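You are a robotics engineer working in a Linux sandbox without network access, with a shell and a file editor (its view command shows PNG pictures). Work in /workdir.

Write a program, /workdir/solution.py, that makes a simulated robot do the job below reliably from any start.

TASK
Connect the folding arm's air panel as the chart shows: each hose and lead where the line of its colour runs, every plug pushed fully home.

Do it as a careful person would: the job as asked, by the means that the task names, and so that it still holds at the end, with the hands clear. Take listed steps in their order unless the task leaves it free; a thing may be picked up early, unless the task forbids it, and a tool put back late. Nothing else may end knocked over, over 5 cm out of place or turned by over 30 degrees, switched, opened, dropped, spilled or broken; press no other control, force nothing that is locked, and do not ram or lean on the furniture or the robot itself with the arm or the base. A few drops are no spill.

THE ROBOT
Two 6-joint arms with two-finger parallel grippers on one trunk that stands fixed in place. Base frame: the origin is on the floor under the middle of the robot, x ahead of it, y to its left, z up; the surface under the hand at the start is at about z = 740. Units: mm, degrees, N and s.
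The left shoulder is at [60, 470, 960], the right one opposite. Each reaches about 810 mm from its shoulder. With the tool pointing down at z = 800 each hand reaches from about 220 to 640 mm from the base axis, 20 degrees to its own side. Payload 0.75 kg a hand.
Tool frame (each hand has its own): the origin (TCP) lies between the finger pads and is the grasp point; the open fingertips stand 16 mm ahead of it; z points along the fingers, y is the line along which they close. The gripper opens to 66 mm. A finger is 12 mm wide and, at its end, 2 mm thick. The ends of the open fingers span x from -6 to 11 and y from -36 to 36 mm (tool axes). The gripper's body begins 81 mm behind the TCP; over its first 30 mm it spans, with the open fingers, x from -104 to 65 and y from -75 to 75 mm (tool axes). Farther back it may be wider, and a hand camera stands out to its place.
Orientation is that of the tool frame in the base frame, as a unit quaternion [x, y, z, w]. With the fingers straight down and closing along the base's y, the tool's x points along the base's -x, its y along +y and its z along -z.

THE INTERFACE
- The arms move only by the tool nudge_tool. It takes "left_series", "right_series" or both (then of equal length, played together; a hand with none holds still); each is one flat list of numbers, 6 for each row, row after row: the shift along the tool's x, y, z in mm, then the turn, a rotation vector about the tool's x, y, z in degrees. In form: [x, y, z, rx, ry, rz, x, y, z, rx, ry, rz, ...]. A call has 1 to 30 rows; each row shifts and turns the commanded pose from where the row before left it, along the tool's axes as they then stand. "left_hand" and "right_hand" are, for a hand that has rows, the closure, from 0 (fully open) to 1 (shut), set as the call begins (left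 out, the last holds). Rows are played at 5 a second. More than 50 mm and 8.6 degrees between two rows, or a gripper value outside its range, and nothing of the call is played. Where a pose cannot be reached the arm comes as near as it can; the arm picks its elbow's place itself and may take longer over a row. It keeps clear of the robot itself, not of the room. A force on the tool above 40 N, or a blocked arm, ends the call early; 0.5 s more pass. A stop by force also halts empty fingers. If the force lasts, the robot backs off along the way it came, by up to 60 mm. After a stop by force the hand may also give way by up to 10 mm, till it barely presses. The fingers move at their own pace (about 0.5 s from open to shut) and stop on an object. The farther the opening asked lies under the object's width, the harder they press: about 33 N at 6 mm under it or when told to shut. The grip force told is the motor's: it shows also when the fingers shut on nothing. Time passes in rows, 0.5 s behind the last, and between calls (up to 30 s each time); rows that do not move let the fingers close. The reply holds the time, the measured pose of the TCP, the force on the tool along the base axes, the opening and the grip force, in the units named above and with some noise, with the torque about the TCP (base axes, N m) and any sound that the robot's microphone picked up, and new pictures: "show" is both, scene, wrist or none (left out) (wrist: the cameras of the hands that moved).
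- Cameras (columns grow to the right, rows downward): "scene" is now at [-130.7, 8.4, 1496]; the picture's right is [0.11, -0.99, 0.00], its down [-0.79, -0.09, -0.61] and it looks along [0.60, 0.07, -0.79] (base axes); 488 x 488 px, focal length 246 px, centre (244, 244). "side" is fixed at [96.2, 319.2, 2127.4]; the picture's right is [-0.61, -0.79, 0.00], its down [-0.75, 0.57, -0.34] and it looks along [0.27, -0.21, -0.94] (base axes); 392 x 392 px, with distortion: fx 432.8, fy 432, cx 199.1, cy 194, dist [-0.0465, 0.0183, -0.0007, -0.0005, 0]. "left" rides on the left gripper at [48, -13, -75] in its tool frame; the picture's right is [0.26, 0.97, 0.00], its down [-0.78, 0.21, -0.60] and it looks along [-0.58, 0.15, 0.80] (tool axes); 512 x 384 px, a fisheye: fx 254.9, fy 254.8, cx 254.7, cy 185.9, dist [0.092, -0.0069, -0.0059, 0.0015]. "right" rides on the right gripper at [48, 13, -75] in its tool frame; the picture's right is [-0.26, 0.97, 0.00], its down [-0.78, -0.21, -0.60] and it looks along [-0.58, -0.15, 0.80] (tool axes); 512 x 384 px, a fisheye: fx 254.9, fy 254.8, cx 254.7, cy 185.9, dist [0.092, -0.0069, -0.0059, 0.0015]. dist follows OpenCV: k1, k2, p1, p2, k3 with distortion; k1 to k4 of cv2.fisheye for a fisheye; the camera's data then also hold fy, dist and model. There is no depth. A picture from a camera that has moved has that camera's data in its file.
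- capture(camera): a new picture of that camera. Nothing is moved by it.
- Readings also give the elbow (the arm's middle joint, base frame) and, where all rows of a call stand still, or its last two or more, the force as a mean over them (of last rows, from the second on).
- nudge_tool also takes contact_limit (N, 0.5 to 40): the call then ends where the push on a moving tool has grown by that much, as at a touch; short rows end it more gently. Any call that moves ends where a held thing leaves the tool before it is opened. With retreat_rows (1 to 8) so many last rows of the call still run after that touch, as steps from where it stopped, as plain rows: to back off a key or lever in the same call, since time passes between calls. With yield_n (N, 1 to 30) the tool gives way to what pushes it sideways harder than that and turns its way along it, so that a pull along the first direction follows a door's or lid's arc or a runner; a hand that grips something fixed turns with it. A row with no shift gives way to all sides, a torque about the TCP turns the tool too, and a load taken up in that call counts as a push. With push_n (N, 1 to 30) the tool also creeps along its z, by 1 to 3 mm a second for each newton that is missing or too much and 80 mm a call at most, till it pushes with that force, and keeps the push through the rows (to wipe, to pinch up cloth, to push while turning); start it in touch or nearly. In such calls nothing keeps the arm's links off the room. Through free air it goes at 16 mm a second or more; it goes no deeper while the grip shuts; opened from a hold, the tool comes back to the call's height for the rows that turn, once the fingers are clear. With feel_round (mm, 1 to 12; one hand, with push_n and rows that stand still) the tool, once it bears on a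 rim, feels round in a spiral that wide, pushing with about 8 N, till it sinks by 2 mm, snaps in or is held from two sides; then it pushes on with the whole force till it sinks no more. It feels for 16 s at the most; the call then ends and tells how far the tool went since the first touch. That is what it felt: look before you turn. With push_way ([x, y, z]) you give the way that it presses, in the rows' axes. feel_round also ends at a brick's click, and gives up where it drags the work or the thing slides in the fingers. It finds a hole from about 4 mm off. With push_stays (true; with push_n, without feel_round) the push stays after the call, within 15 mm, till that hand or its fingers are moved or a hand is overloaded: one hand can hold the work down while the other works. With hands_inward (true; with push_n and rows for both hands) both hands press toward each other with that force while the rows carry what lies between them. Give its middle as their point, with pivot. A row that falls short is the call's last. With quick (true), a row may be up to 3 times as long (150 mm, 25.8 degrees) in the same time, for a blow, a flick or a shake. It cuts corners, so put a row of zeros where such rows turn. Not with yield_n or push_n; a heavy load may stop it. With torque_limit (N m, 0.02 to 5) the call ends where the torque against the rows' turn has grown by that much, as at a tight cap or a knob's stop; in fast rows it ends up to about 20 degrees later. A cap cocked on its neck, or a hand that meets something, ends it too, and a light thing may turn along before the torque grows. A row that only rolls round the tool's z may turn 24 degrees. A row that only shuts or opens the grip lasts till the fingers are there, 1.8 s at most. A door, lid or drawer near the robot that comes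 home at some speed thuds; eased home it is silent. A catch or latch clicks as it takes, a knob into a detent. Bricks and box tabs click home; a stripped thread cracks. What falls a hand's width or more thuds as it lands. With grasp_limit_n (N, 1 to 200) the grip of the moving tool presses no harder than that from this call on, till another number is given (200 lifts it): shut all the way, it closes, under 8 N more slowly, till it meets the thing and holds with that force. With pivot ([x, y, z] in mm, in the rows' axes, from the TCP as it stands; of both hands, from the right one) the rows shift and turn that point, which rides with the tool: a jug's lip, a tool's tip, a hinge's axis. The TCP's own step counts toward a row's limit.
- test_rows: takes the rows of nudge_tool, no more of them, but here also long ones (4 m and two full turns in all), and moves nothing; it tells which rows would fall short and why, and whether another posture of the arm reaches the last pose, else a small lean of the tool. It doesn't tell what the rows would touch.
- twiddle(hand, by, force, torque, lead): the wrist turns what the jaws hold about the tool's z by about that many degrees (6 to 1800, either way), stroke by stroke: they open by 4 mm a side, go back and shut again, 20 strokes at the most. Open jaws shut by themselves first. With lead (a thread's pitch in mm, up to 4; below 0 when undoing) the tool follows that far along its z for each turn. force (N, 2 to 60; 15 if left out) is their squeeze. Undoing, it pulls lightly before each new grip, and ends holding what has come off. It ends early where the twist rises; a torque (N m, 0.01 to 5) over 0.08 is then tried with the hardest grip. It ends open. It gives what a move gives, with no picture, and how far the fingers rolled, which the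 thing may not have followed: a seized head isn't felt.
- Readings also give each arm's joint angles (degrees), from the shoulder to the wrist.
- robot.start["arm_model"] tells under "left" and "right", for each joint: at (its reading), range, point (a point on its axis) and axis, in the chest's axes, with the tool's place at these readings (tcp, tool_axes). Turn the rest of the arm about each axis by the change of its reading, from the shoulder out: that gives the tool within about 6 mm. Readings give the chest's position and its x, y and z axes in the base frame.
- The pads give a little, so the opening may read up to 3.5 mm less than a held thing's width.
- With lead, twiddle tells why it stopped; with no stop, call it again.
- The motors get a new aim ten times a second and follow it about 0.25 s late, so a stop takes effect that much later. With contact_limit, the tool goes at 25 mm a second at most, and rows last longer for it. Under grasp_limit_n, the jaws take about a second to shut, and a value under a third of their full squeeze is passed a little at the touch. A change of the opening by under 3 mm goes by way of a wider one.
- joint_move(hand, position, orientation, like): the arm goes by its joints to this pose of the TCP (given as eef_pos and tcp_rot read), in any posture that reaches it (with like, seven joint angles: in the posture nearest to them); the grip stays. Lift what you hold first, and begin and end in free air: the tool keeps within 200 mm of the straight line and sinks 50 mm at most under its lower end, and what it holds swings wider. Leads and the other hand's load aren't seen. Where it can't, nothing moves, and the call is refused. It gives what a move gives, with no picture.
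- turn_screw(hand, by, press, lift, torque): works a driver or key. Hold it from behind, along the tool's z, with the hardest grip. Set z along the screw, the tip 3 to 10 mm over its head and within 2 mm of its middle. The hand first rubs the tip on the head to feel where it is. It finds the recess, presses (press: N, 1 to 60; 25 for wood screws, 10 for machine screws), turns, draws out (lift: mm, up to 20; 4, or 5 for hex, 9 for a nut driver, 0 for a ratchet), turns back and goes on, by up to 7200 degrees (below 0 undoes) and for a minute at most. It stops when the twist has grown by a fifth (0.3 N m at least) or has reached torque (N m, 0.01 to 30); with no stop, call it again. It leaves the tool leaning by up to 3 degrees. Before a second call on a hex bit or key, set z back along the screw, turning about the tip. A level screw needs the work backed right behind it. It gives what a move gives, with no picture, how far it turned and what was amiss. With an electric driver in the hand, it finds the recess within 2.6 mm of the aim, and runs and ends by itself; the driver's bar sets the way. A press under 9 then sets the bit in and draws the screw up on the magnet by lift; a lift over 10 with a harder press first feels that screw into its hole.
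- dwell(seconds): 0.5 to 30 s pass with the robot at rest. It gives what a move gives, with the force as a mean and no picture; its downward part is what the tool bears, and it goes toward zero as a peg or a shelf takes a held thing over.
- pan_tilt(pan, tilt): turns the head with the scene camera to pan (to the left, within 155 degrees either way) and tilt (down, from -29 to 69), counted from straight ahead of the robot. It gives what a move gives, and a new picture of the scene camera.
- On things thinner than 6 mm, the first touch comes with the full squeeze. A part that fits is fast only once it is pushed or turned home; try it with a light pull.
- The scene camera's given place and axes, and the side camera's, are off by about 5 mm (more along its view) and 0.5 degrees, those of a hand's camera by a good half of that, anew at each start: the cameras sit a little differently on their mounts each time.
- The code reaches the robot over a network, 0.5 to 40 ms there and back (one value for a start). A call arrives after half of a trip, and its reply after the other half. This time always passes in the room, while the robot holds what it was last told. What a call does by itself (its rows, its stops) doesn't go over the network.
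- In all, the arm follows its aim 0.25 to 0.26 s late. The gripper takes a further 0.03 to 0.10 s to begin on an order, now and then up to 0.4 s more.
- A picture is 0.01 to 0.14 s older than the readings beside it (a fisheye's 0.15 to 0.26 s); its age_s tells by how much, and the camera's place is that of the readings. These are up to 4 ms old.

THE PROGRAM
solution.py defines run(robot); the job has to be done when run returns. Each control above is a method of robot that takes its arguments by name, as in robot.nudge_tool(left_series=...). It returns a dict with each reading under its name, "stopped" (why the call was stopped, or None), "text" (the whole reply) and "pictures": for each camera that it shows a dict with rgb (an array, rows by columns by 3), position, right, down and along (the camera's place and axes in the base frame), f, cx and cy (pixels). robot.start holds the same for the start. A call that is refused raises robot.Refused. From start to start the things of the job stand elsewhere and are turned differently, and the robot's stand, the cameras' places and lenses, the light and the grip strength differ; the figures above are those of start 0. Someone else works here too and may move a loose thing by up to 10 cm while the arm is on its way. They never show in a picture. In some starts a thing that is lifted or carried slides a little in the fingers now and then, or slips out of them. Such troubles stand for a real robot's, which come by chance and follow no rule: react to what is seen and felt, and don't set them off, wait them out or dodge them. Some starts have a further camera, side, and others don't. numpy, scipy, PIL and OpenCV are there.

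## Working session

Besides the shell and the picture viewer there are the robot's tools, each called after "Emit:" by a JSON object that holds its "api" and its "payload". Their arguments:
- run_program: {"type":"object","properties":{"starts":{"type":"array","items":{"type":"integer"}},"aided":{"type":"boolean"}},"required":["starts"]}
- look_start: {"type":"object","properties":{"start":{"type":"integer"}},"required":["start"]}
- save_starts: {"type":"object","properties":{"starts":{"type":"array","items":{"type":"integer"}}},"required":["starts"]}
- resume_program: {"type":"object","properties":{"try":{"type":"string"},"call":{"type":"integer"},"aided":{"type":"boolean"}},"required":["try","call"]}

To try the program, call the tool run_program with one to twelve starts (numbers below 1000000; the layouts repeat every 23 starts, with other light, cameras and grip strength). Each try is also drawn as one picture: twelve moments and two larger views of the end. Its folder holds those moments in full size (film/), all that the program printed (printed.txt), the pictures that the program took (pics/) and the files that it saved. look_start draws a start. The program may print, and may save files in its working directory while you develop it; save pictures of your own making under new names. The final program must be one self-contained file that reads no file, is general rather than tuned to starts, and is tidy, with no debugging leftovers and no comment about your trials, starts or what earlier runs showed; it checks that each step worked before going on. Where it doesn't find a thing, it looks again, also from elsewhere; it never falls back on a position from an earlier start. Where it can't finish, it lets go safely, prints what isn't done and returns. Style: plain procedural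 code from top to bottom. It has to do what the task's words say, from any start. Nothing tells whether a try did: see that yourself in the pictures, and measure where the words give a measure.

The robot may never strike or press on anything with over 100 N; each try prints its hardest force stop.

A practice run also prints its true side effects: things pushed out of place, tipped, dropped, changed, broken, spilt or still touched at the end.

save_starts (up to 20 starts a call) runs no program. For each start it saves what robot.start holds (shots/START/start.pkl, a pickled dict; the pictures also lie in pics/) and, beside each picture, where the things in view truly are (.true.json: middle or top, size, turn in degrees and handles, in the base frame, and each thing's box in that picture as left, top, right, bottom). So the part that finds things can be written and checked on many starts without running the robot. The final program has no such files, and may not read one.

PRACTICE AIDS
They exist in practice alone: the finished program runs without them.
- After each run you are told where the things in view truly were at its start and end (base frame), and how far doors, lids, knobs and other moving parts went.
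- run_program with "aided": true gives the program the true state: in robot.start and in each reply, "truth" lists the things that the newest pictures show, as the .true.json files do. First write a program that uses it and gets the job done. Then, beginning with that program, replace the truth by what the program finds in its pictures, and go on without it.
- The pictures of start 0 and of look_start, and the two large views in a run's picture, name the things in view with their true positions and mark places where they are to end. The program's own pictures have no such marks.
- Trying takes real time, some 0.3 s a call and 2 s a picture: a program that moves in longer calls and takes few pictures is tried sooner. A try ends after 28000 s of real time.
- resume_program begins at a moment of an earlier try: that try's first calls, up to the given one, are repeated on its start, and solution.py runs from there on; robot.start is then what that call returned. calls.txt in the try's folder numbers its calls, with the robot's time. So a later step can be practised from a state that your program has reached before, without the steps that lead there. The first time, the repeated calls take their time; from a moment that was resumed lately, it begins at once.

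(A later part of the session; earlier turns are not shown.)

```bash
cd /workdir; cat src/40_panel.py src/50_room.py src/60_survey.py
```

```text
# ---------------------------------------------------------------- panel
# The panel's pose is the x and y of its socket COIL and its turn about z.

SOCKET_Z = TABLE_Z + 44.5
# Places of the sockets on the panel, from COIL: toward the back, toward the left.
SOCKETS = {"COIL": (0, 0), "B": (0, 64), "A": (0, 112), "P": (0, 160), "OUT": (0, 238.2),
           "ARM": (122.6, -8.2), "HOME": (122.6, 33.8), "BEAM": (122.6, 75.8),
           "UP": (122.6, 174), "SW": (122.6, 231), "DOWN": (122.6, 288)}


def on_panel(panel, back, left, z=SOCKET_Z):
    return np.array([panel[0], panel[1], z]) + np.stack([back, left, 0 * back], -1) @ turn("z", panel[2]).T


def in_panel(panel, points):
    return (points - [panel[0], panel[1], 0]) @ turn("z", panel[2])


def socket_place(panel, name):
    return on_panel(panel, *SOCKETS[name])


def ring_map(view, centre, reach, step):
    """For each point of a level grid: how well the edges round it run like those of a socket's rings."""
    top = read(view["image"], project(view, level_grid(centre, reach, step)))
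    top = cv2.GaussianBlur(top, (0, 0), 0.5 / step)
    gx, gy = (cv2.Sobel(top, cv2.CV_32F, *order) / (8 * step) for order in ((1, 0), (0, 1)))
    energy = (gx * gx + gy * gy).sum(2) + 60
    y, x, _ = np.moveaxis(level_grid(np.zeros(3), 12, step), -1, 0)
    r = np.hypot(x, y) + 1e-6
    weight = np.exp(-(r - 9.4)**2 / 1.5) + 1.5 * np.exp(-((r - 4.6) / 1.8)**4)
    weight /= weight.sum() * r**2
    return (cv2.filter2D((gx * gx - gy * gy).sum(2) / energy, -1, weight * (x * x - y * y))
            + cv2.filter2D((2 * gx * gy).sum(2) / energy, -1, weight * 2 * x * y))


def find_rings(view, centre, reach, step):
    """The pixels at the middle of all that looks like a socket."""
    score = ring_map(view, centre, reach, step)
    grid = level_grid(centre, reach, step)
    peaks = (score > 0.4) & (score == cv2.dilate(score, np.ones((21, 21))))
    i, j = np.nonzero(peaks[1:-1, 1:-1]) + np.ones((2, 1), int)
    fine = [(c - a) / np.maximum(2 * (2 * score[i, j] - a - c), 1e-6)
            for a, c in ((score[i - 1, j], score[i + 1, j]), (score[i, j - 1], score[i, j + 1]))]
    pixels = project(view, grid[i, j] + step * np.stack(fine + [0 * i], -1))
    return pixels[in_picture(view, pixels, 6)]


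def match_rings(view, places, rings, doubt):
    """The likeliest pairing of sockets with rings, for a view whose pose is in doubt by so much."""
    expected = project(view, places)
    slopes = np.stack([project(moved_view(view, 0.01 * e), places) - expected for e in np.eye(6)], -1) / 0.01
    gaps = rings[None] - expected[:, None]
    best = (0.0, [])
    for first in np.ndindex(*gaps.shape[:2]):
        change, spread, pairs, merit, pair = np.zeros(6), np.diag(doubt**2), [], 0.0, first
        while True:
            scatter = slopes @ spread @ slopes.transpose(0, 2, 1) + 2.0**2 * np.eye(2)
            left = gaps - (slopes @ change)[:, None]
            surprise = np.einsum("srj,sjk,srk->sr", left, np.linalg.inv(scatter), left)
            for socket, ring in pairs:
                surprise[socket], surprise[:, ring] = np.inf, np.inf
            if pairs:
                pair = np.unravel_index(surprise.argmin(), surprise.shape)
            if surprise[pair] > 14:
                break
            gain = spread @ slopes[pair[0]].T @ np.linalg.inv(scatter[pair[0]])
            change, spread = change + gain @ left[pair], spread - gain @ slopes[pair[0]] @ spread
            merit += 15 - surprise[pair]
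            pairs.append(pair)
        best = max(best, (merit, pairs))
    return best[1]


def locate(view, panel, names, doubt):
    """Correct a view's pose by the sockets that it shows. Gives the view and the pixels of those sockets."""
    doubt, change, seen = np.array(doubt, float), np.zeros(6), {}
    for share, step in ((1.0, 0.8), (0.3, 0.55)):
        moved = moved_view(view, change)
        near = [name for name in names if in_picture(moved, project(moved, socket_place(panel, name)), -90 * share)]
        places = np.array([socket_place(panel, name) for name in near]).reshape(-1, 3)
        rings = find_rings(moved, on_panel(panel, 61, 140), 205, step)
        pairs = match_rings(moved, places, rings, share * doubt)
        if not pairs:
            break
        which, ring = np.array(pairs).T
        seen = {near[k]: rings[n] for k, n in pairs}
        change = least_squares(lambda x: np.r_[np.ravel(project(moved_view(view, x), places[which]) - rings[ring]) / 0.3,
                                               x / doubt], change, loss="soft_l1").x
    return moved_view(view, change), seen


def calibrate(job):
    """Fit the panel's pose and the arms' offsets to all sockets that the hands' cameras have seen."""
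    doubts = np.array([0.6, 0.6, 0.6, 3, 3, 3, 2, 2, 2, 0.3, 0.3, 0.3])

    def misfit(x):
        arms = dict(zip(SIGN, x[3:].reshape(2, 12)))
        parts = [arm / doubts for arm in arms.values()]
        for (side, given, q), rings in job["sightings"]:
            view = true_view(side, given, q, arms[side][:6], arms[side][6:])
            places = on_panel(x[:3], *np.array([SOCKETS[name] for name in rings]).T)
            size = np.linalg.norm(places - view["position"], axis=1, keepdims=True) / view["f"]
            parts.append(np.ravel((project(view, places) - list(rings.values())) * size) / np.sqrt(len(rings)) / 0.6)
        return np.concatenate(parts)

    start = np.concatenate([job["panel"]] + [np.r_[job[side]["offset"], job[side]["mount"]] for side in SIGN])
    x = least_squares(misfit, start, loss="soft_l1", max_nfev=12).x
    job["panel"] = x[:3]
    for side, arm in zip(SIGN, x[3:].reshape(2, 12)):
        job[side]["offset"], job[side]["mount"] = arm[:6], arm[6:]


def guess_panel(view):
    """The panel's rough pose, from its yellow control box as the head sees it, or None."""
    grid = level_grid(np.array([550.0, 0, SOCKET_Z - 15]), 400, 4)
    yellow = read(likeness(view, "yellow"), project(view, grid)) > 0.6
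    boxes = cv2.boxFilter(yellow.astype(np.float32), -1, (31, 15)) - cv2.boxFilter(yellow.astype(np.float32), -1, (61, 45))
    boxes = cv2.GaussianBlur(boxes, (0, 0), 2)
    middle = grid[np.unravel_index(boxes.argmax(), boxes.shape)]
    return np.r_[middle[:2] - SOCKETS["HOME"], 0] if boxes.max() > 0.25 else None


# ---------------------------------------------------------------- room to move
# Boxes on the table, in the panel's axes: from and to toward the back, from and to toward the left, top, and how
# far the front leans back for each mm of height.

PLATE = (-50, 175, -45, 322, 744, 0)
BLOCKS = [(-29, 22, -25, 305, 785, 0), (90, 153, -30, 305, 785, 0), (-18, 45, 265, 301, 800, 0)]
# Balls that fill the hand, in the tool's axes: x, y, z, radius. A finger's y counts from its pad.
FINGER = np.array([[0, 1, 10, 4], [0, 4, -6, 8], [0, 8, -25, 13], [0, 13, -50, 19], [0, 17, -72, 22]])
BODY = np.array([[0, -50, -105, 26], [0, 0, -105, 26], [0, 50, -105, 26], [48, -13, -92, 20], [48, 13, -92, 20],
                 [-50, 0, -125, 24], [-88, -10, -122, 22], [-88, 10, -122, 22], [0, 0, -150, 36], [0, 0, -200, 40]])


def distance_to(panel, boxes, points):
    back, left, z = np.moveaxis(in_panel(panel, points)[..., None], -2, 0)
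    near, far, right_end, left_end, top, slope = np.array(boxes, float).T
    gaps = np.maximum(near + slope * (z - TABLE_Z) - back, back - far), np.maximum(right_end - left, left - left_end), z - top
    return (np.sqrt(sum(gap.clip(0)**2 for gap in gaps)) + np.max(gaps, axis=0).clip(None, 0)).min(-1)


def standing(job):
    """The boxes of the panel's blocks, the chart and the plugs that are home."""
    return BLOCKS + job["chart"] + [(back - 8, back + 8, left - 8, left + 8, SOCKET_Z + BARREL + TAIL + 8, 0)
                                    for back, left in (SOCKETS[name] for name in job["home"])]


def clearance(job, place, axes, width):
    """The room left round the hand at tool poses: to the panel, its plugs, the table and what stands about it.
    The fingers' ends need less, so that their room counts threefold."""
    finger = FINGER + [0, width / 2, 0, 0]
    balls = np.vstack([finger, finger * [1, -1, 1, 1], BODY])
    points = place[..., None, :] + balls[:, :3] @ np.swapaxes(axes, -1, -2)
    x, _, z = np.moveaxis(points, -1, 0)
    things = distance_to(job["panel"], standing(job), points)
    table = np.where(balls[:, 2] < -80, z - TABLE_Z, np.inf)
    own_stand = np.hypot((x - 180).clip(0), (z - 835).clip(0))
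    far_side = np.hypot((735 - x).clip(0), (z - 850).clip(0))
    room = np.min([things, table, own_stand, far_side], axis=0) - balls[:, 3]
    return np.min(room * np.where(balls[:, 2] > -30, 3, 1), axis=-1)


def trouble(job, side, place, axes, width):
    """What speaks against coming down on tool poses from above: infinite where it can't be done."""
    cost = np.maximum(strain(inverse(side, place, axes)), strain(inverse(side, place + HOVER * UP, axes)))
    able = np.isfinite(cost)
    room = clearance(job, place[able], axes[able], width)
    cost[able] += np.where(room > -1, 8 * np.exp(-room / 7), np.inf)
    return cost


def travel(job, side, goal, height):
    """Go to a posture, turning the wrist evenly and keeping the tool at a height on the way."""
    if not job[side]["sure"]:
        take_aim(job, side, joints(job, side))
    q = joints(job, side)
    (p0, p1), _ = forward(side, np.array([q, goal]))
    count = int(max(length(p1 - p0) / 30, np.abs(goal - q).max() / 7)) + 2
    shares = np.linspace(0, 1, count + 1)[1:, None]
    bulge = np.minimum(5 * np.minimum(shares, 1 - shares), 1) * min(length(p1 - p0) / 100 + count / 20, 1)
    line = p0 + shares * (p1 - p0)
    line += bulge * (height - line[:, 2:]).clip(0) * UP
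    best = -np.inf, None
    for detour in (0, 40, 80):
        path = q + shares * (goal - q)
        for _ in range(6):
            path = np.array([nudged(side, *pair, 3) for pair in zip(path, line + bulge * [-detour, 0, detour / 3])])
            path[:, 2] = np.maximum(path[:, 2], JOINT_RANGE[0, 2] - 3)
        room = min(clearance(job, *forward(side, path), job[side]["width"]).min(), 15) - detour / 20
        best = max(best, (room, list(path)), key=lambda way: way[0])
    say_if(best[0] < 8, "  travel", side, goal.round(), count, "room %.0f" % best[0])
    return follow(job, side, best[1])


# ---------------------------------------------------------------- looking about

EYE, GAZE = np.array([48.0, 0, -75]), unit(np.array([-0.3, 0, 1]))
TABLE = level_grid(np.array([480.0, 0, TABLE_Z + 3]), 600, 5)[60:175]
ABOVE_CABLES = 940.0


def viewing(side, target, distance, off_heading, lean, roll):
    """Postures in which a hand's camera sees a place just above its fingers."""
    heading = bearing(target - shoulder(side)) + SIGN[side] * off_heading
    axes = leaning(heading, lean) @ turn("z", SIGN[side] * roll)
    return inverse(side, target - axes @ (EYE + distance * GAZE), axes)


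def use_arm(job, side):
    """Park the other arm, so that this one has the table to itself."""
    for other in SIGN:
        if other != side and np.abs(joints(job, other) - PARKED).max() > 8:
            park(job, other)


def swing_to(job, side, q):
    if not take_aim(job, side, q):
        travel(job, side, q, ABOVE_CABLES)


def park(job, side):
    travel(job, side, PARKED, ABOVE_CABLES)
    take_aim(job, side, PARKED)


def survey_panel(job, side):
    """Look at the sockets from postures that differ in each joint of the wrist. Gives the number of good views."""
    good = 0
    for look_from in ((240, 0, 15, 0), (240, -55, 40, 0), (240, 55, 45, 0), (230, 0, 20, 90), (230, 40, 40, 160),
                      (230, -35, 30, 130)):
        middle = on_panel(job["panel"], 50, 134)
        targets = middle + np.arange(20, 200, 20)[:, None] * unit((shoulder(side) - middle) * LEVEL)
        postures = [q for q in viewing(side, targets, *look_from) if q[2] > 50 and np.isfinite(strain(q))]
        if postures:
            swing_to(job, side, postures[0])
            view = look(job, side)
            doubt = (12, 12, 6, 3, 3, 3) if job["sightings"] else (30, 30, 6, 3, 3, 6)
            rings = locate(view, job["panel"], SOCKETS, doubt)[1]
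            if len(rings) >= 4:
                job["sightings"].append((view["taken"], rings))
                calibrate(job)
                good += 1
            say_if(len(rings) < 6, "survey", side, postures[0].round(), len(rings))
    swing_to(job, side, PARKED)
    return good


def find_panel(job):
    """Find the panel with the head, turning it if need be, and measure it with both hands."""
    for side in SIGN:
        swing_to(job, side, PARKED)
    for pan, tilt in ((0, 45), (15, 55), (-15, 35)):
        view = view_of(job["robot"].pan_tilt(pan=pan, tilt=tilt)["pictures"]["scene"])
        view["table"] = table_colour(view, job["left"]["table"])
        job["panel"], job["sightings"] = guess_panel(view), []
        if job["panel"] is not None and all(survey_panel(job, side) >= 3 for side in SIGN):
            return True
    return False


def loose_places(job, colour):
    """A test of where a loose plug may be seen: not through anything that stands there, nor before the like colour."""
    solid = BLOCKS + job["chart"] + [(-50, 145, -30, 327, 815, 0)] * (colour == "black")

    def possible(points, eye):
        x, y, z = np.moveaxis(points, -1, 0)
        rays = unit(eye - points)
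        sight_lines = points[..., None, :] + np.arange(0, 70, 12)[:, None] * rays[..., None, :]
        clear = distance_to(job["panel"], solid, sight_lines).min(-1) > -7
        for name in set(WIRING[colour]) & set(job["home"]):
            clear &= length(np.cross(socket_place(job["panel"], name) + BARREL / 2 * UP - eye, rays)) > 15
        return clear & (x > 190) & (x < 790) & (np.abs(y) < 650) & (z > TABLE_Z - 8) & (z < 830)

    return possible


def note_cables(job, view):
    """Mark on a map of the table where cables lie, as far as the view shows it."""
    pixels = project(view, TABLE)
    seen = in_picture(view, pixels) & (length(TABLE - view["position"]) < 450)
    seen &= read(likeness(view, "black"), pixels) < 0.2
    for colour, marks in job["cables"].items():
        marks[seen] = read(likeness(view, colour), pixels)[seen] > 0.4


def look_down(job, target):
    """Take a picture of a place on the table with the arm that does so at most ease."""
    off_heading, lean = lattice([-40, -20, 0, 20, 40], [0, 15, 30, 45])
    ways = []
    for side in SIGN:
        postures = viewing(side, target, 290, off_heading, lean, 0)
        cost = strain(postures) + (lean / 20)**2 + (off_heading / 30)**2 + length(target - shoulder(side)) / 100
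        cost += 100 * (clearance(job, *forward(side, postures), 66) < 20)
        ways.append((cost.min(), side, postures[cost.argmin()]))
    cost, side, q = min(ways)
    if cost > 100:
        return None
    use_arm(job, side)
    job[side]["width"] = 66
    travel(job, side, q, ABOVE_CABLES)
    view = look(job, side)
    note_cables(job, view)
    return view


def measure_chart(job, views):
    """Boxes round the two halves of the chart, from where the views show paper behind the panel."""
    back, left = np.meshgrid(np.arange(190.0, 350, 4), np.arange(-200.0, 520, 10))
    paper = np.zeros(back.shape, bool)
    for view in views:
        light = np.log((read(view["image"], project(view, on_panel(job["panel"], back, left, TABLE_Z))) + 4) / view["table"])
        paper |= (light[..., 2] - light[..., 0] > 0.08) & (light[..., 2] > 0)
    paper = ndimage.binary_opening(paper, np.ones((3, 4)))
    feet, lefts = back[0, paper.argmax(1)][paper.any(1)], left[paper.any(1), 0]
    if len(feet) > 15:
        at_foot = feet < np.percentile(feet, 25) + 35
        feet, lefts = feet[at_foot], lefts[at_foot]
        middle = (lefts[0] + lefts[-1]) / 2
        job["chart"] = [(np.median(feet[lefts < middle]), 500, middle - 220, middle, 1010, 0.45),
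                        (np.median(feet[lefts >= middle]), 500, middle, middle + 220, 1010, 0.45)]
    say("chart", job["chart"], len(feet))


def search(job, colour, hint):
    """Look for the loose plugs of a colour from the hinted place outward, and give those of each view."""
    x, y = lattice([290, 420, 550, 660], np.arange(-420, 421, 210))
    targets = sorted(np.stack([x, y, TABLE_Z + 0 * x], -1), key=lambda target: length(target - hint))
    for target in [hint * LEVEL + TABLE_Z * UP] + targets:
        view = look_down(job, target)
        plugs = find_plugs(view, colour, loose_places(job, colour)) if view else []
        say("search", colour, target.round(), shown(plugs), tplugs(job["robot"], colour))
        yield plugs
```

```bash
cd /workdir; cat src/70_plan.py src/80_handle.py src/90_job.py
```

```text
# ---------------------------------------------------------------- planning
# A grip is (about, bank, lean): the fingers lean toward the pin (about 0) or the cable (about 180) with the camera
# on top, and are banked about the plug's axis. Only a plug held at a good lean toward its pin can be plugged in.

HOVER, GAP = 70.0, 8.0
BANKS = (0, 12, -12, 22, -22)
PLUGGING_GRIPS = [(0, bank, lean) for bank in BANKS for lean in (45, 39)]
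MOVING_GRIPS = [(about, bank, lean) for about in (0, 180) for bank in BANKS for lean in (35, 20, 5, -10)]


def grip_pose(plug, style):
    """The tool's pose for a grip. The more it leans, the farther back it is, so that the face stands out."""
    about, bank, lean = style
    axis = plug["axis"]
    axes = (turn("z", bearing(axis)) @ turn("y", -rise_of(axis)) @ turn("x", bank)
            @ leaning(about, lean) @ turn("z", 180))
    back = 4.5 if about == 0 else 0
    return middle_of(plug) - back * axis - (16 - KIND[plug["colour"]]["radius"]) * axes[..., 2], axes


def grip_cost(job, side, plugs, style):
    """What speaks against gripping plugs, given by arrays of poses, in a style."""
    width = 2 * (KIND[plugs["colour"]]["radius"] + GAP)
    return trouble(job, side, *grip_pose(plugs, style), width) + (style[1] / 13)**2 + 1.5 * (style[2] in (39, -10))


def some(plugs, which):
    return dict(plugs, face=plugs["face"][which], axis=plugs["axis"][which])


def seen_from(place, axes, plug):
    return dict(plug, face=(plug["face"] - place) @ axes, axis=plug["axis"] @ axes)


def carried_by(place, axes, held):
    return dict(held, face=place + axes @ held["face"], axis=axes @ held["axis"])


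def lies_flat(plug):
    return abs(rise_of(plug["axis"])) < 5 and middle_of(plug)[2] < TABLE_Z + KIND[plug["colour"]]["radius"] + 6


def upright_pose(held, face, heading):
    """Tool poses that stand a held plug upright with its face at a place."""
    axes = leaning(heading, grip_angle(held))
    return face - axes @ held["face"], axes


def best_heading(job, side, held, socket):
    """The cost and the heading of the best way to put a held plug into a socket."""
    headings = np.arange(-180.0, 180.0, 4.0)
    place, axes = upright_pose(held, socket_place(job["panel"], socket), headings)
    cost = trouble(job, side, place, axes, 2 * KIND[held["colour"]]["radius"] + 10)
    return cost.min(), headings[cost.argmin()]


def plugging_cost(job, side, colour, style, socket):
    sample = {"colour": colour, "face": np.zeros(3), "axis": direction(0.0)}
    return best_heading(job, side, seen_from(*grip_pose(sample, style), sample), socket)[0]


def anchor_of(job, plug):
    """The place that a plug's cable ties it to: the socket of its other end, or else the cable's bight."""
    taken = [name for name in WIRING[plug["colour"]] if name in job["home"]]
    return socket_place(job["panel"], taken[0]) if taken else plug["face"] - 150 * plug["axis"]


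def free_places(job, plug):
    """Poses on the table that a plug's cable lets it take, the cost of each, and how far each turns the plug
    from pointing away from its anchor."""
    colour, anchor = plug["colour"], anchor_of(job, plug)
    x, y, heading = lattice(np.arange(250, 680, 20), np.arange(-460, 461, 20), np.arange(0, 360, 15))
    middles, axes = np.stack([x, y, TABLE_Z + KIND[colour]["radius"] + 0 * x], -1), direction(heading)
    away = (middles - anchor) * LEVEL
    turned = np.degrees(np.arccos(np.clip(np.sum(unit(away) * axes, -1), -1, 1)))
    cable = length(away) + turned / 2 - np.clip(length((middle_of(plug) - anchor) * LEVEL), 170, 210)
    fit = np.nonzero(cable < 90)[0]
    room = np.min([distance_to(job["panel"], [PLATE] + job["chart"], middles[fit] + k * axes[fit])
                   for k in (-45, 0, 25)], axis=0)
    fit, room = fit[room > 15], room[room > 15]
    others = sum(marks for name, marks in job["cables"].items() if name != colour)
    crowd = ndimage.gaussian_filter(np.float32(others), 4)[tuple(np.int32((middles[fit] - TABLE[0, 0])[:, :2].T / 5))]
    cost = (4 * np.exp(-(room - 15) / 15) + np.exp(cable[fit] / 35) + 60 * crowd
            + length(middles[fit] - middle_of(plug)) / 120)
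    return some({"colour": colour, "face": middles + BARREL / 2 * axes, "axis": axes}, fit), cost, turned[fit]


def plan_for(job, plug, socket):
    """The cheapest plan for a plug: the arm and its grip, and if that won't do for the socket, a place where the
    same hand leans over to a grip that will, or where the plug is left for another try."""
    colour = plug["colour"]
    endings = {(side, style): plugging_cost(job, side, colour, style, socket)
               for side in SIGN for style in PLUGGING_GRIPS[:2]}
    plans = [{"cost": endings[side, (0, 0, style[2])] + grip_cost(job, side, some(plug, None), style)[0],
              "side": side, "style": style} for side in SIGN for style in PLUGGING_GRIPS]
    plans = [plan for plan in plans if lies_flat(plug) and np.isfinite(plan["cost"])]
    if min((plan["cost"] for plan in plans), default=np.inf) < 8:
        return min(plans, key=lambda plan: plan["cost"])
    places, costs, turned = free_places(job, plug)
    natural = np.nonzero(turned < 20)[0]
    ways = [(side, then, costs + grip_cost(job, side, places, then) + turned / 90 + ending + 3)
            for (side, then), ending in endings.items() if np.isfinite(ending)]
    retaking = [ending + grip_cost(job, side, some(places, natural), (0, 0, lean))
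                for (side, _), ending in endings.items() for lean in (20, 5)]
    ways += [(side, None, np.full(len(costs), np.inf)) for side in SIGN]
    for side, then, total in ways:
        if not then:
            total[natural] = costs[natural] + 2 * np.min(retaking, axis=0) + 16
        best = np.argsort(total)[:300]
        for style in MOVING_GRIPS[:len(MOVING_GRIPS) // 2] if then and len(best) else MOVING_GRIPS * bool(len(best)):
            taking = grip_cost(job, side, some(plug, None), style)[0]
            if np.isfinite(taking):
                cost = taking + total[best] + grip_cost(job, side, some(places, best), (style[0], 0, style[2]))
                plans.append({"cost": cost.min(), "side": side, "style": style, "then": then,
                              "via": some(places, best[cost.argmin()])})
    return min(plans, key=lambda plan: plan["cost"], default={"cost": np.inf})


# ---------------------------------------------------------------- handling

ABOVE_PLUGS = 870.0


def holds(job, side, colour):
    return -3.5 < opening(job, side) - 2 * KIND[colour]["radius"] < 1.5


def grip_angle(held):
    """The angle between a held plug and the fingers."""
    return np.degrees(np.arctan2(held["axis"][0], held["axis"][2]))


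def refit_held(job, side, view, held):
    """The pose of a plug in the fingers, as the picture shows it."""
    (place, axes), colour = tool(job, side), held["colour"]
    view = dict(view, position=(view["position"] - place) @ axes, axes=axes.T @ view["axes"])
    rough = refit_plug(view, held, turn("y", grip_angle(held)), np.array([3, 2, 8]), np.array([3, 3, 1]))
    middle, fits = middle_of(rough), []
    for start in turn("y", np.arange(-18, 19, 6)) @ rough["axis"]:
        fits.append(fit_plug(view, colour, middle + BARREL / 2 * start, start,
                             lambda face, axis: np.r_[(axis - start) / 0.08, (face - BARREL / 2 * axis - middle) / 3]))
    best = max(fits, key=lambda fit: fit["share"] - 0.006 * abs(grip_angle(fit) - grip_angle(held)))
    axis = unit(best["axis"] * [1, 0, 1])
    say("  held", inhand(best), "s%.2f" % best["share"], talpha(job, side, colour))
    return dict(best, axis=axis, face=best["face"] + KIND[colour]["pin"] * (best["axis"] - axis)) if best["share"] > 0.35 else held


def let_go(job, side, width):
    """Open the fingers, draw them back along their length and go up."""
    grip(job, side, width)
    place, axes = tool(job, side)
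    slide(job, side, place - 30 * axes[:, 2] + 8 * UP, axes, step=10)
    lift(job, side, 50)


def close_on(job, side, plug, style):
    """Set the open fingers right about a plug that lies between them, grip it and lift it. Gives its pose in the
    hand, or None."""
    colour, lower, level = plug["colour"], 3.0, np.inf
    for last in (False, False, False, True):
        plug = refit_plug(look(job, side), plug, np.eye(3), np.array([7, 7, 3]), np.array([1, 1, 12]))
        (place, axes), here = grip_pose(plug, style), tool(job, side)[0]
        off = (place - here) @ turn("z", bearing(plug["axis"]))
        say(" close", shown([plug]), "off", off, "z %.1f" % here[2], force(job, side))
        beside, high = abs(off[0]) > 2.5 or abs(off[1]) > 5, off[2] < -2 and here[2] < level - 1
        if plug["share"] < 0.3 or last or not (beside or high):
            break
        if beside:
            slide(job, side, place + 7 * UP, axes, learn=True)
        lower, level = (lower, level) if beside else (lower + 3, here[2])
        slide(job, side, place - lower * UP, axes, step=6)
    if plug["share"] < 0.3 or abs(off[0]) > 5 or abs(off[1]) > 6:
        let_go(job, side, job[side]["width"] + 8)
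        return None
    held = seen_from(*tool(job, side), plug)
    held.update(face=held["face"] * [1, 0, 1], axis=unit(held["axis"] * [1, 0, 1]))
    stop = grip(job, side, 0)
    say(" grip", opening(job, side), inhand(held), force(job, side))
    if stop or not holds(job, side, colour):
        let_go(job, side, 2 * (KIND[colour]["radius"] + GAP))
        return None
    lift(job, side, HOVER)
    return refit_held(job, side, look(job, side), held, [1.5, 7]) if holds(job, side, colour) else None


def pick(job, side, plug, style):
    """Grip a lying plug and lift it. Gives its pose in the hand, or None."""
    colour = plug["colour"]
    use_arm(job, side)
    place, axes = grip_pose(plug, style)
    above = unit(UP - axes[2, 1] * axes[:, 1])
    job[side]["width"] = 56
    travel(job, side, inverse(side, place + HOVER * above, axes), ABOVE_CABLES - 40)
    possible = loose_places(job, colour)
    near = find_plugs(look(job, side), colour, lambda p: possible(p) & (length(p - middle_of(plug)) < 25))
    say(" near", shown(near))
    if not near or not np.isfinite(grip_cost(job, side, some(near[0], None), style)[0]):
        return None
    job[side]["width"] = 2 * (KIND[colour]["radius"] + GAP)
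    place, axes = grip_pose(near[0], style)
    settle(job, side, place + 22 * above, axes, 2.5)
    plug = refit_plug(look(job, side), near[0], np.eye(3), np.array([6, 6, 4]), np.array([1, 1, 12]))
    say(" over", shown([plug]))
    if plug["share"] < 0.35:
        lift(job, side, HOVER)
        return None
    place, axes = grip_pose(plug, style)
    slide(job, side, place - 3 * above, axes, step=8)
    return close_on(job, side, plug, style)


def set_down(job, side, held, there, style):
    """Bring a held plug down on the table. Tells whether it is still held."""
    axes = grip_pose(there, (style[0], 0, style[2]))[1]
    place = middle_of(there) - axes @ middle_of(held)
    travel(job, side, inverse(side, place + HOVER * UP, axes), ABOVE_PLUGS - 20)
    if holds(job, side, held["colour"]):
        slide(job, side, place + 15 * UP, axes, learn=True)
        slide(job, side, place - 3 * UP, axes, step=8)
    say(" set down", tool(job, side)[0] - place, force(job, side), tplugs(job["robot"], held["colour"]))
    return holds(job, side, held["colour"])


def lean_over(job, side, held, style):
    """Loosen the fingers about a plug on the table, lean them over and grip it anew."""
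    colour = held["colour"]
    plug = carried_by(*tool(job, side), held)
    plug = dict(plug, face=plug["face"] * LEVEL + (TABLE_Z + KIND[colour]["radius"]) * UP, axis=unit(plug["axis"] * LEVEL))
    grip(job, side, 2 * KIND[colour]["radius"] + 4)
    place, axes = grip_pose(plug, style)
    slide(job, side, place - 2 * UP, axes)
    return close_on(job, side, plug, style)


def socket_as_seen(job, view, socket):
    """Where a socket lies for the arm that took a picture, whatever error that arm has left. None if it isn't seen."""
    free = [name for name in SOCKETS if name not in job["home"]]
    better, rings = locate(view, job["panel"], free, (3, 3, 1.5, 0.7, 0.7, 0.7))
    place = view["position"] + view["axes"] @ better["axes"].T @ (socket_place(job["panel"], socket) - better["position"])
    say("  socket", place - socket_place(job["panel"], socket), len(rings), socket in rings)
    return place, socket in rings


def face_off(job, side, held, target):
    return carried_by(*tool(job, side), held)["face"] - target


def press(job, side, place, axes, most):
    """Press straight down from a pose, step by step, till the plug snaps in or the force is there."""
    for depth in (12, 22, 32, 42, 52, 62):
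        stop = follow(job, side, [inverse(side, place - depth * UP, axes)])
        say("  press", depth, tool(job, side)[0] - place, spin_of(tool(job, side)[1] @ axes.T), force(job, side))
        if stop or "snap" in job["heard"] or job["reading"][side + "_contact_force"][2] > most:
            break
    follow(job, side, [joints(job, side)])


def dab(job, side, held, target, heading):
    """Lower an upright plug on to a socket, correcting the way in steps, and bear down lightly."""
    place, axes = upright_pose(held, target + KIND[held["colour"]]["pin"] * UP, heading)
    for height in (11, 7, 3):
        slide(job, side, place + height * UP, axes, learn=True)
    say("  dab", tool(job, side)[0] - place, tplugs(job["robot"], held["colour"]))
    slide(job, side, place - 9 * UP, axes, step=4)
    say("  dabbed", tool(job, side)[0] - place, force(job, side), tplugs(job["robot"], held["colour"]))


def seat(job, side, held, target, heading):
    """Push home a plug whose pin has entered its socket, gripping it higher if need be. Tells whether it is home."""
    for _ in range(3):
        press(job, side, *upright_pose(held, target + face_off(job, side, held, target) * LEVEL, heading), 26)
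        place, axes = tool(job, side)
        held = dict(held, face=held["face"] - (face_off(job, side, held, target) * LEVEL) @ axes)
        held = refit_held(job, side, look(job, side), held, [0.5, 7])
        proud = face_off(job, side, held, target)[2]
        say("  proud %.1f" % proud, job["heard"], force(job, side), tplugs(job["robot"], held["colour"]))
        if "snap" in job["heard"] or proud < 0.7:
            return True
        grip(job, side, 2 * KIND[held["colour"]]["radius"] + 5)
        lift(job, side, 4)
        grip(job, side, 0)
        held = dict(held, face=held["face"] + (place - tool(job, side)[0]) @ axes)
    return False


def plug_in(job, side, held, socket):
    """Carry a held plug to a socket and push it home. Tells whether it is home; if not, it may still be held."""
    colour = held["colour"]
    pin = KIND[colour]["pin"]
    cost, heading = best_heading(job, side, held, socket)
    say(" plug in", socket, side, "cost %.1f" % cost, heading)
    if not np.isfinite(cost):
        return False
    target = socket_place(job["panel"], socket)
    travel(job, side, inverse(side, *upright_pose(held, target + (pin + 42) * UP, heading)), ABOVE_PLUGS)
    if holds(job, side, colour):
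        view = look(job, side)
        held, target = refit_held(job, side, view, held, [1.5, 7]), socket_as_seen(job, view, socket)[0]
        slide(job, side, *upright_pose(held, target + (pin + 15) * UP, heading), learn=True)
        view = look(job, side)
        held, target = refit_held(job, side, view, held, [1.5, 7]), socket_as_seen(job, view, socket)[0]
    job["heard"] = ""
    for _ in range(6):
        if not holds(job, side, colour):
            return False
        dab(job, side, held, target, heading)
        off = face_off(job, side, held, target)
        if off[2] < pin - 3.5 and length(off[:2]) < 5:
            home = seat(job, side, held, target, heading)
            let_go(job, side, 2 * KIND[colour]["radius"] + 12)
            return home
        view = look(job, side)
        seen, there = socket_as_seen(job, view, socket)
        target = seen if there else target
        touching = dict(held, face=held["face"] + ((pin - 0.3 - face_off(job, side, held, target)[2]) * UP) @ tool(job, side)[1])
        held = refit_held(job, side, view, touching, [5, 0.5])
        say("  touched", face_off(job, side, held, target))
        lift(job, side, 14)
    lift(job, side, 40)
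    return False


# ---------------------------------------------------------------- the job

def new_job(robot):
    job = {"robot": robot, "reading": robot.start, "home": [], "hints": {}, "heard": "",
           "chart": [(200, 500, -150, 450, 1010, 0.45)],
           "cables": {colour: np.zeros(TABLE.shape[:2]) for colour in WIRING if colour != "black"}}
    for side in SIGN:
        job[side] = {"aim": read_joints(robot.start, side), "sure": False, "width": 66, "learnt": np.zeros((2, 6)),
                     "offset": np.zeros(6), "mount": np.zeros(6), "table": np.array([190.0, 175.0, 150.0])}
    return job


def survey_table(job):
    """Note where the chart stands and where the cables and their plugs lie."""
    places = ((210, 0), (110, -170), (-90, -130), (-130, 140), (-70, 400), (110, 440), (210, 290))
    views = [look_down(job, on_panel(job["panel"], back, left, TABLE_Z)) for back, left in places]
    say("cal", job["panel"], *[job[side][k] for side in SIGN for k in ("offset", "mount")])
    measure_chart(job, [view for view in (views[0], views[-1]) if view])
    for colour in WIRING:
        plugs = [plug for view in views if view for plug in find_plugs(view, colour, loose_places(job, colour))]
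        if plugs:
            job["hints"][colour] = middle_of(max(plugs, key=lambda plug: plug["share"]))
        say("table", shown(plugs))


def next_move(job, colour, failures):
    """The loose plug to take next, its socket and the plan for it, or None."""
    free = [name for name in WIRING[colour] if name not in job["home"]]
    for plugs in search(job, colour, job["hints"].get(colour, socket_place(job["panel"], WIRING[colour][0]))):
        moves = []
        for plug in plugs:
            failed = sum(length(middle_of(plug) - place) < 15 for place in failures)
            socket = min(free, key=lambda name: length(socket_place(job["panel"], name) - plug["face"]))
            plan = plan_for(job, plug, socket)
            if failed < 2 and np.isfinite(plan["cost"]):
                moves.append(dict(plan, plug=plug, socket=socket, cost=plan["cost"] + 8 * failed))
        if moves:
            return min(moves, key=lambda move: move["cost"])
    return None


def make_move(job, move):
    """Take a plug and bring it on as planned. Tells whether the plug was taken."""
    side, plug, style, socket = (move[key] for key in ("side", "plug", "style", "socket"))
    colour = plug["colour"]
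    job["hints"][colour] = middle_of(plug)
    held = pick(job, side, plug, style)
    if held is None:
        return False
    if "via" in move:
        plug = move["via"]
        job["hints"][colour] = middle_of(plug)
        if not set_down(job, side, held, plug, style) or not move["then"]:
            let_go(job, side, 40)
            return True
        style = move["then"]
        held = lean_over(job, side, held, style)
    if held and plug_in(job, side, held, socket):
        job["home"].append(socket)
        anchor = socket_place(job["panel"], socket)
        job["hints"][colour] = anchor + 170 * unit((middle_of(move["plug"]) - anchor) * LEVEL)
    elif held and holds(job, side, colour):
        set_down(job, side, held, plug, style)
        let_go(job, side, 40)
    return True


def connect(job, colour):
    """Plug in both ends of one cable."""
    failures = []
    for _ in range(8):
        move = None if set(WIRING[colour]) <= set(job["home"]) else next_move(job, colour, failures)
        if move is None:
            return
        say("PLAN", colour, move["socket"], "%.1f" % move["cost"], move["side"], move["style"], "via" in move and (shown([move["via"]]), move["then"]), "t", job["reading"]["t"])
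        if not make_move(job, move):
            failures.append(middle_of(move["plug"]))


def connect_all(job):
    for colour in WIRING:
        connect(job, colour)
    for side in SIGN:
        park(job, side)


def run(robot):
    job = new_job(robot)
    if find_panel(job):
        survey_table(job)
        connect_all(job)
    print("home:", job["home"])
```

```bash
cd /workdir; cat dev/x1.py dev/rec.py dev/q.sh dev/view.py; cat dev/tools.py
```

```text
def xpick(job, side, colour, style, near_to):
    plugs=next(search(job, colour, np.array(near_to,float)))
    plug=min(plugs,key=lambda p:length(middle_of(p)-near_to))
    place, axes = grip_pose(plug, style)
    job[side]["width"] = 56
    travel(job, side, inverse(side, place + HOVER * UP, axes), ABOVE_CABLES - 40)
    possible = loose_places(job, colour)
    near = find_plugs(look(job, side), colour, lambda p,e: possible(p,e) & (length(p - middle_of(plug)) < 25))
    job[side]["width"] = 2 * (KIND[colour]["radius"] + GAP)
    place, axes = grip_pose(near[0], style)
    settle(job, side, place + 22 * UP, axes, 2.5)
    plug = refit_plug(look(job, side), near[0], own_axes(near[0]['axis']), np.array([6, 6, 4]), np.array([1, 6, 12]))
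    say(' near',shown(near),'over',shown([plug]))
    plug=dict(plug,axis=unit(plug['axis']*LEVEL))
    place, axes = grip_pose(plug, style)
    slide(job, side, place+6*UP, axes, learn=True)
    slide(job, side, place, axes, step=4, push=4)
    say(' down',tool(job,side)[0]-place,tool(job,side)[0][2],force(job,side))
    held = seen_from(*tool(job, side), plug); held.update(face=held["face"] * [1, 0, 1], axis=unit(held["axis"] * [1, 0, 1]))
    grip(job,side,0); lift(job,side,50)
    return refit_held(job,side,look(job,side),held),plug
def xpivot(job,side,held,plug,lean0,lean,squeeze,push):
    axes=grip_pose(plug,(0,0,lean0))[1]; place=middle_of(plug)-axes@middle_of(held)
    slide(job,side,place+8*UP,axes,learn=True); slide(job,side,place,axes,step=4,push=3)
    say(' set',tool(job,side)[0]-place,force(job,side),talpha(job,side,held['colour']))
    grip(job,side,0,grasp_limit_n=squeeze); say(' light',opening(job,side),job['reading'][side+'_grasp_force'],talpha(job,side,held['colour']))
    lying=carried_by(*tool(job,side),held); lying=dict(lying,axis=unit(lying['axis']*LEVEL),face=lying['face']*LEVEL+middle_of(lying)[2]*UP)
    path=[inverse(side,*grip_pose(lying,(0,0,l))) for l in np.linspace(lean0,lean,7)[1:]]
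    follow(job,side,path,push=push)
    say(' leaned',tool(job,side)[0]-grip_pose(lying,(0,0,lean))[0],force(job,side),opening(job,side))
    held=seen_from(*tool(job,side),lying); held.update(face=held["face"] * [1, 0, 1], axis=unit(held["axis"] * [1, 0, 1]))
    held=refit_held(job,side,look(job,side),held)
    grip(job,side,0,grasp_limit_n=200); say(' hard',opening(job,side),job['reading'][side+'_grasp_force'])
    lift(job,side,50)
    return refit_held(job,side,look(job,side),held)
def xdabs(job,side,held,socket,offs):
    pin=KIND[held['colour']]['pin']; cost,heading=best_heading(job,side,held,socket); say('cost',cost,heading)
    target=socket_place(job['panel'],socket)
    travel(job, side, inverse(side, *upright_pose(held, target + (pin + 42) * UP, heading)), ABOVE_PLUGS)
    view=look(job,side); held, target = refit_held(job, side, view, held), socket_as_seen(job, view, socket)[0]
    for off,forces in offs:
        slide(job, side, *upright_pose(held, target + (pin + 15) * UP, heading), learn=True)
        view=look(job,side); held, target = refit_held(job, side, view, held), socket_as_seen(job, view, socket)[0]
        aim=target+turn('z',heading)@np.array([*off,0.])
        place, axes = upright_pose(held, aim + pin * UP, heading)
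        for height in (10, 6, 3): slide(job, side, place + height * UP, axes, learn=True)
        R=turn('z',heading); job['heard']=''
        say('DAB',off,(face_off(job,side,held,target)-pin*UP)@R)
        slide(job,side,place-2*UP,axes,step=3)
        say('   0',(face_off(job,side,held,target)-pin*UP)@R,force(job,side))
        for f in forces:
            here=tool(job,side)[0]
            follow(job,side,[inverse(side,here-UP,axes)],push=f)
            say('  ',f,(face_off(job,side,held,target)-pin*UP)@R,spin_of(tool(job,side)[1]@axes.T),force(job,side),job['heard'])
            if job['heard']: break
        follow(job,side,[joints(job,side)]); say('   rest',force(job,side)); refit_held(job,side,look(job,side),held)
        if job['heard']:
            let_go(job,side,27); job['home'].append(socket); return
        lift(job,side,18)
    let_go(job,side,27)
def exp(job):
    held,plug=xpick(job,'left','blue',(0,0,5),[383,281,747])
    held=xpivot(job,'left',held,plug,5,47,3,3)
    L=(5,10,15,20,25)
    xdabs(job,'left',held,'OUT',[((8,0),L),((3.5,0),L[:2]),((-3.5,0),L[:2]),((0,3.5),L[:2]),((-5,0),L[:2]),((1,1),L)])
    held,plug=xpick(job,'left','yellow',(0,0,20),[591,344,747])
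    plug=dict(plug,face=np.array([578,367,746.5]),axis=direction(-60.))
    held=xpivot(job,'left',held,plug,20,47,1.5,3)
    xdabs(job,'left',held,'SW',[((-6,0),L),((2.5,0),L[:2]),((-2.5,0),L[:2]),((0,2.5),L[:2]),((4,0),L[:2]),((0,0),L)])
RESUME=('012_start0',45,exp)


import pickle, time, copy, glob, traceback
np.set_printoptions(precision=1, suppress=True, linewidth=200)
LOG=[]; STATES={}; JOB=[None]
def snap():
    if JOB[0] is not None:
        j={k:v for k,v in JOB[0].items() if k not in ('robot','reading','sightings','cables')}
        STATES[len(LOG)-1]=dict(copy.deepcopy(j),cables={k:np.packbits(v>0) for k,v in JOB[0]['cables'].items()})
class Rec:
    def __init__(s, robot):
        s.r=robot; s.start=robot.start; s.Refused=robot.Refused; s.truth=robot.start.get('truth')
        LOG.append(('start',{},robot.start))
    def __getattr__(s,name):
        def f(**kw):
            snap()
            out=getattr(s.r,name)(**kw)
            o=dict(out)
            if o.get('pictures'): o['pictures']={c:dict(p,rgb=None,png=cv2.imencode('.png',p['rgb'])[1]) for c,p in o['pictures'].items()}
            LOG.append((name,kw,o))
            if out.get('truth'): s.truth=out['truth']
            extra=[k for k in out if k not in KNOWN and 'mean force' not in k and 'joints allow' not in k]
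            if out['stopped'] or extra: print('   [%d]'%(len(LOG)-1),str(out['stopped']).split('hand):')[-1][:70],{k[-22:]:out[k] for k in extra})
            return out
        return f
KNOWN=['stops so far','stopped','text','t','chest position','chest axes','head pan, tilt','truth','pictures','taken','arm_model']+[s+k for s in ('left_','right_') for k in ('eef_pos','tcp_rot','contact_force','torque','opening','grasp_force','joint angles','elbow')]
def save():
    snap(); pickle.dump(LOG,open('log.pkl','wb')); pickle.dump(STATES,open('states.pkl','wb'))
def unpack(s):
    s=dict(s); s['cables']={k:np.unpackbits(v)[:TABLE[...,0].size].reshape(TABLE.shape[:2]).astype(float) for k,v in s['cables'].items()}; s['sightings']=[]; return s
def restore(job,run,call):
    S=pickle.load(open('/workdir/runs/%s/states.pkl'%run,'rb')); off=int(open('/workdir/runs/%s/calls.txt'%run).read().split('\n')[-2].split()[0])-max(S)
    job.update(unpack(S[call-off]))
    for side in SIGN: job[side].update(aim=S[call-off-1][side]['aim'],width=S[call-off-1][side]['width'])
def say(*a): print(len(LOG)-1,*a,flush=True)
def say_if(c,*a):
    if c: say(*a)
def tplugs(rb,col): return ' '.join('T%d,%d,%d/%d'%(*t['centre'],t['tilt']) for t in rb.truth or [] if t['name'].startswith(col) and 'plug' in t['name'])
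def shown(plugs): return ' '.join('%s%.1f,%.1f,%.1f h%.0f r%.0f s%.2f'%(p['colour'][:3],*(p['face']-12*p['axis']),bearing(p['axis']),rise_of(p['axis']),p.get('share',0)) for p in plugs)
def force(job,side):
    r=job['reading']; return 'F%s'%np.array(r.get(side+'_mean force',r[side+'_contact_force'])).round()
_run,_new_job=run,new_job
def new_job(robot):
    JOB[0]=_new_job(robot); return JOB[0]
RESUME=None
def run(robot):
    rb=Rec(robot); t0=time.time()
    try:
        if RESUME: job=new_job(rb); restore(job,*RESUME[:2]); RESUME[2](job)
        else: _run(rb)
    finally:
        save(); print('real',round(time.time()-t0),'sim',JOB[0]['reading']['t'],JOB[0]['reading'].get('stops so far'))
def inhand(h):
    p=unit(h['axis']*[1,0,1]); return 'along %.1f perp %.1f y %.1f a %.1f'%(h['face']@p,h['face']@np.cross([0,1,0],p),h['face'][1],np.degrees(np.arctan2(p[0],p[2])))
def talpha(job,side,col):
    pl,ax=tool(job,side); T=[t for t in job['robot'].truth or [] if t['name'].startswith(col) and 'plug' in t['name'] and length(np.array(t['centre'])-pl)<35]
    if not T: return ''
    t=T[0]; al=np.arange(10,150,0.5); tl=np.degrees(np.arccos(-(np.stack([np.sin(np.radians(al)),0*al,np.cos(np.radians(al))],-1)@ax.T)[:,2]))
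    return 'T%d,%d,%d/%d'%(*t['centre'],t['tilt'])+(' Ta%.0f'%al[np.abs(tl-t['tilt']).argmin()] if t['tilt']>30 else '')
#!/bin/bash
# q.sh run from to : compact log (empty searches collapsed)
f=$(ls -d /workdir/runs/$1*|head -1)/printed.txt
awk -v a=${2:-0} -v b=${3:-99999} '{n=$1; gsub(/[\[\]]/,"",n); if(n+0>0) cur=n+0; if(cur>=a&&cur<=b) print}' $f | grep -vE 'search [a-z]+ \[[^]]*\]  ?(T.*)?$' | sed -e "s/' since the first touch'/went/; s/, 'd in row.*//; s/it sank and bears again.*commanded pos/SANK/; s/  */ /g" | cut -c1-${4:-150}
import sys,pickle,cv2,numpy as np
def load(run):
    import glob
    L=pickle.load(open(sorted(glob.glob(f'/workdir/runs/{run}*/log.pkl'))[0],'rb'))
    for n,kw,o in L:
        for p in (o.get('pictures') or {}).values():
            if p['rgb'] is None: p['rgb']=cv2.imdecode(p['png'],1)
    return L
def pics(L):
    return [(i,c,p) for i,(n,kw,o) in enumerate(L) for c,p in o.get('pictures',{}).items()]
def sheet(ims,out,cols=3):
    h=max(i.shape[0] for i in ims); w=max(i.shape[1] for i in ims)
    rows=(len(ims)+cols-1)//cols; S=np.zeros((rows*h,cols*w,3),np.uint8)
    for k,im in enumerate(ims): S[k//cols*h:k//cols*h+im.shape[0],k%cols*w:k%cols*w+im.shape[1]]=im
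    cv2.imwrite(out,S[:,:,::-1])
def tag(im,t):
    im=np.ascontiguousarray(im).copy(); cv2.putText(im,str(t),(4,16),0,0.55,(255,0,255),2); return im
if __name__=='__main__':
    L=load(sys.argv[1]); P=pics(L)
    sel=[int(a) for a in sys.argv[2].split(',')] if ',' in sys.argv[2] else range(*[int(a) for a in sys.argv[2].split(':')])
    sc=float(sys.argv[4]) if len(sys.argv)>4 else 1
    sheet([tag(cv2.resize(p['rgb'],None,fx=sc,fy=sc,interpolation=cv2.INTER_CUBIC if sc>1 else cv2.INTER_AREA),f'{i}{c[0]}') for i,c,p in P if i in sel],'/workdir/v/s.png',int(sys.argv[3]) if len(sys.argv)>3 else 3)
import sys,pickle,glob,os
sys.path.insert(0,'/workdir/dev')
from view import load,pics,sheet,tag
for _f in sorted(glob.glob('/workdir/src/*.py')): exec(compile(open(_f).read(),_f,'exec'))
exec(open('/workdir/dev/rec.py').read())
np.set_printoptions(precision=2,suppress=True,linewidth=170)
def loadn(n,k=0): return load(sorted(os.path.basename(d) for d in glob.glob(f'/workdir/runs/{int(n):03d}*'))[k])
def getv(L,i,cam=None,table=None):
    P=L[i][2]['pictures']; v=view_of(P[cam] if cam else list(P.values())[0])
    v['table']=table_colour(v,np.array([190.,175,150])) if table is None else table
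    return v
def reading_at(L,i):
    while 'left_eef_pos' not in L[i][2]: i-=1
    return L[i][2]
def toolat(L,i,side): return tool({'reading':reading_at(L,i)},side)
def draw_plug(v,col,face,axis,half=50,z=4):
    pts,_=outline(v['position'],face,axis,KIND[col]); uv=project(v,pts); c=project(v,face-8*axis).astype(int)
    o=c-half; M=np.array([[z,0,-o[0]*z],[0,z,-o[1]*z]],float)
    im=cv2.warpAffine(v['rgb'],M,(2*half*z,2*half*z),flags=cv2.INTER_CUBIC)
    sp,_,f=find_edges(v,col,face,axis,2)
    for u,s,k in zip(uv,sp,f):
        cv2.circle(im,tuple(((u-o)*z).round().astype(int).tolist()),1,(255,255,255) if k and np.linalg.norm(u-s)<0.9 else (255,0,255),-1)
    cv2.circle(im,tuple(((project(v,face+KIND[col]['pin']*axis)-o)*z).round().astype(int).tolist()),2,(0,255,255),-1)
    return im
def states(n,k=0): return pickle.load(open(sorted(glob.glob(f'/workdir/runs/{int(n):03d}*'))[k]+'/states.pkl','rb'))
def jobat(L,S,i):
    j=unpack(S[i]); j['reading']=reading_at(L,i); return j
def calv(L,i,job):
    cam=list(L[i][2]['pictures'])[0]; v=view_of(L[i][2]['pictures'][cam])
    v=true_view(cam,v,read_joints(reading_at(L,i),cam),job[cam]['offset'],job[cam]['mount']); v['table']=table_colour(v,job[cam]['table']); return v
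```

View /workdir/start0/pics/000_scene.png

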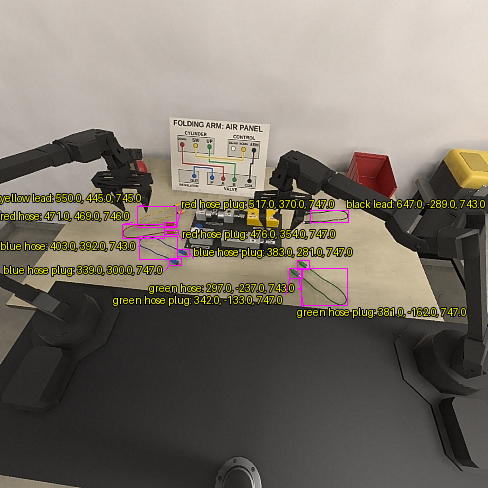

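```bash
cd /workdir; ls runs; ls runs/012*; cat dev/lay.py; cat dev/t12.py; cat dev/ed.py; ls v | head -50
```

```text
003_start0
004_start0
005_start0
006_start0
007_start0
008_start0
009_start0
010_start0
011_start0
011_start3
012_start0
012_start15
012_start3
013_start0
014_start0
015_start0
runs/012_start0:
calls.txt
film
film.png
log.pkl
pics
printed.txt
solution.py
states.pkl

runs/012_start15:
calls.txt
film
film.png
log.pkl
pics
printed.txt
solution.py
states.pkl

runs/012_start3:
calls.txt
film
film.png
log.pkl
pics
printed.txt
solution.py
states.pkl
from tools import *
import json
def layout(k):
    th={}
    for kk in (k,k+23):
        for f in glob.glob(f'/workdir/shots/{kk}/pics/*.true.json'):
            for t in json.load(open(f))['things']:
                th[(t['name'],tuple(np.round(np.array(t.get('centre',t.get('top')))/3).astype(int)))]=t
        if th: break
    return list(th.values())
if __name__=='__main__':
  for k in range(23):
    T=layout(k); s=''
    for c in KIND:
        P=[t for t in T if t['name'].startswith(c) and 'plug' in t['name']]
        s+=' '+c[:2]+':'+'/'.join('%d,%d'%tuple(t['centre'][:2]) for t in P)
    print(k,s)
from tools import *
import time
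L=loadn(11); S=states(11)
for i,col,sock in ((47,'yellow','SW'),(68,'yellow','HOME'),(165,'green','UP'),(219,'green','UP'),(392,'red','DOWN'),(441,'red','A'),(494,'red','A'),(604,'black','ARM'),(689,'blue','P')):
    job=jobat(L,S,i); v=calv(L,i,job)
    for p in find_plugs(v,col,loose_places(job,col)):
        t=time.time(); m=plan_for(job,p,sock)
        print(i,shown([p]),sock,'%.1f'%m['cost'],m.get('side'),m.get('style'),'via' in m and (shown([m['via']]),m['then']),'%.1fs'%(time.time()-t))
import glob
def rep(old,new,count=1):
    hits=[f for f in sorted(glob.glob('/workdir/src/*.py')) if old in open(f).read()]
    assert len(hits)>=1,('not found',old[:60])
    n=sum(open(f).read().count(old) for f in hits)
    assert count==0 or n==count,(n,old[:60])
    for f in hits: s=open(f).read(); open(f,'w').write(s.replace(old,new))
def fn(name,new):
    "replace a whole top-level function"
    import re
    for f in sorted(glob.glob('/workdir/src/*.py')):
        s=open(f).read(); m=re.search(r'^def %s\(.*?(?=\n\n\n|\n*\Z)'%name,s,re.S|re.M)
        if m:
            s=s[:m.start()]+new.strip('\n')+s[m.end():] if new else s[:m.start()]+s[m.end():].lstrip('\n')
            open(f,'w').write(s); return
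    raise Exception(name)
a.png
b.png
b606.png
b618.png
held.pkl
loose.pkl
m0.png
m1.png
obs.pkl
s.png
s2.png
s_old.png
```

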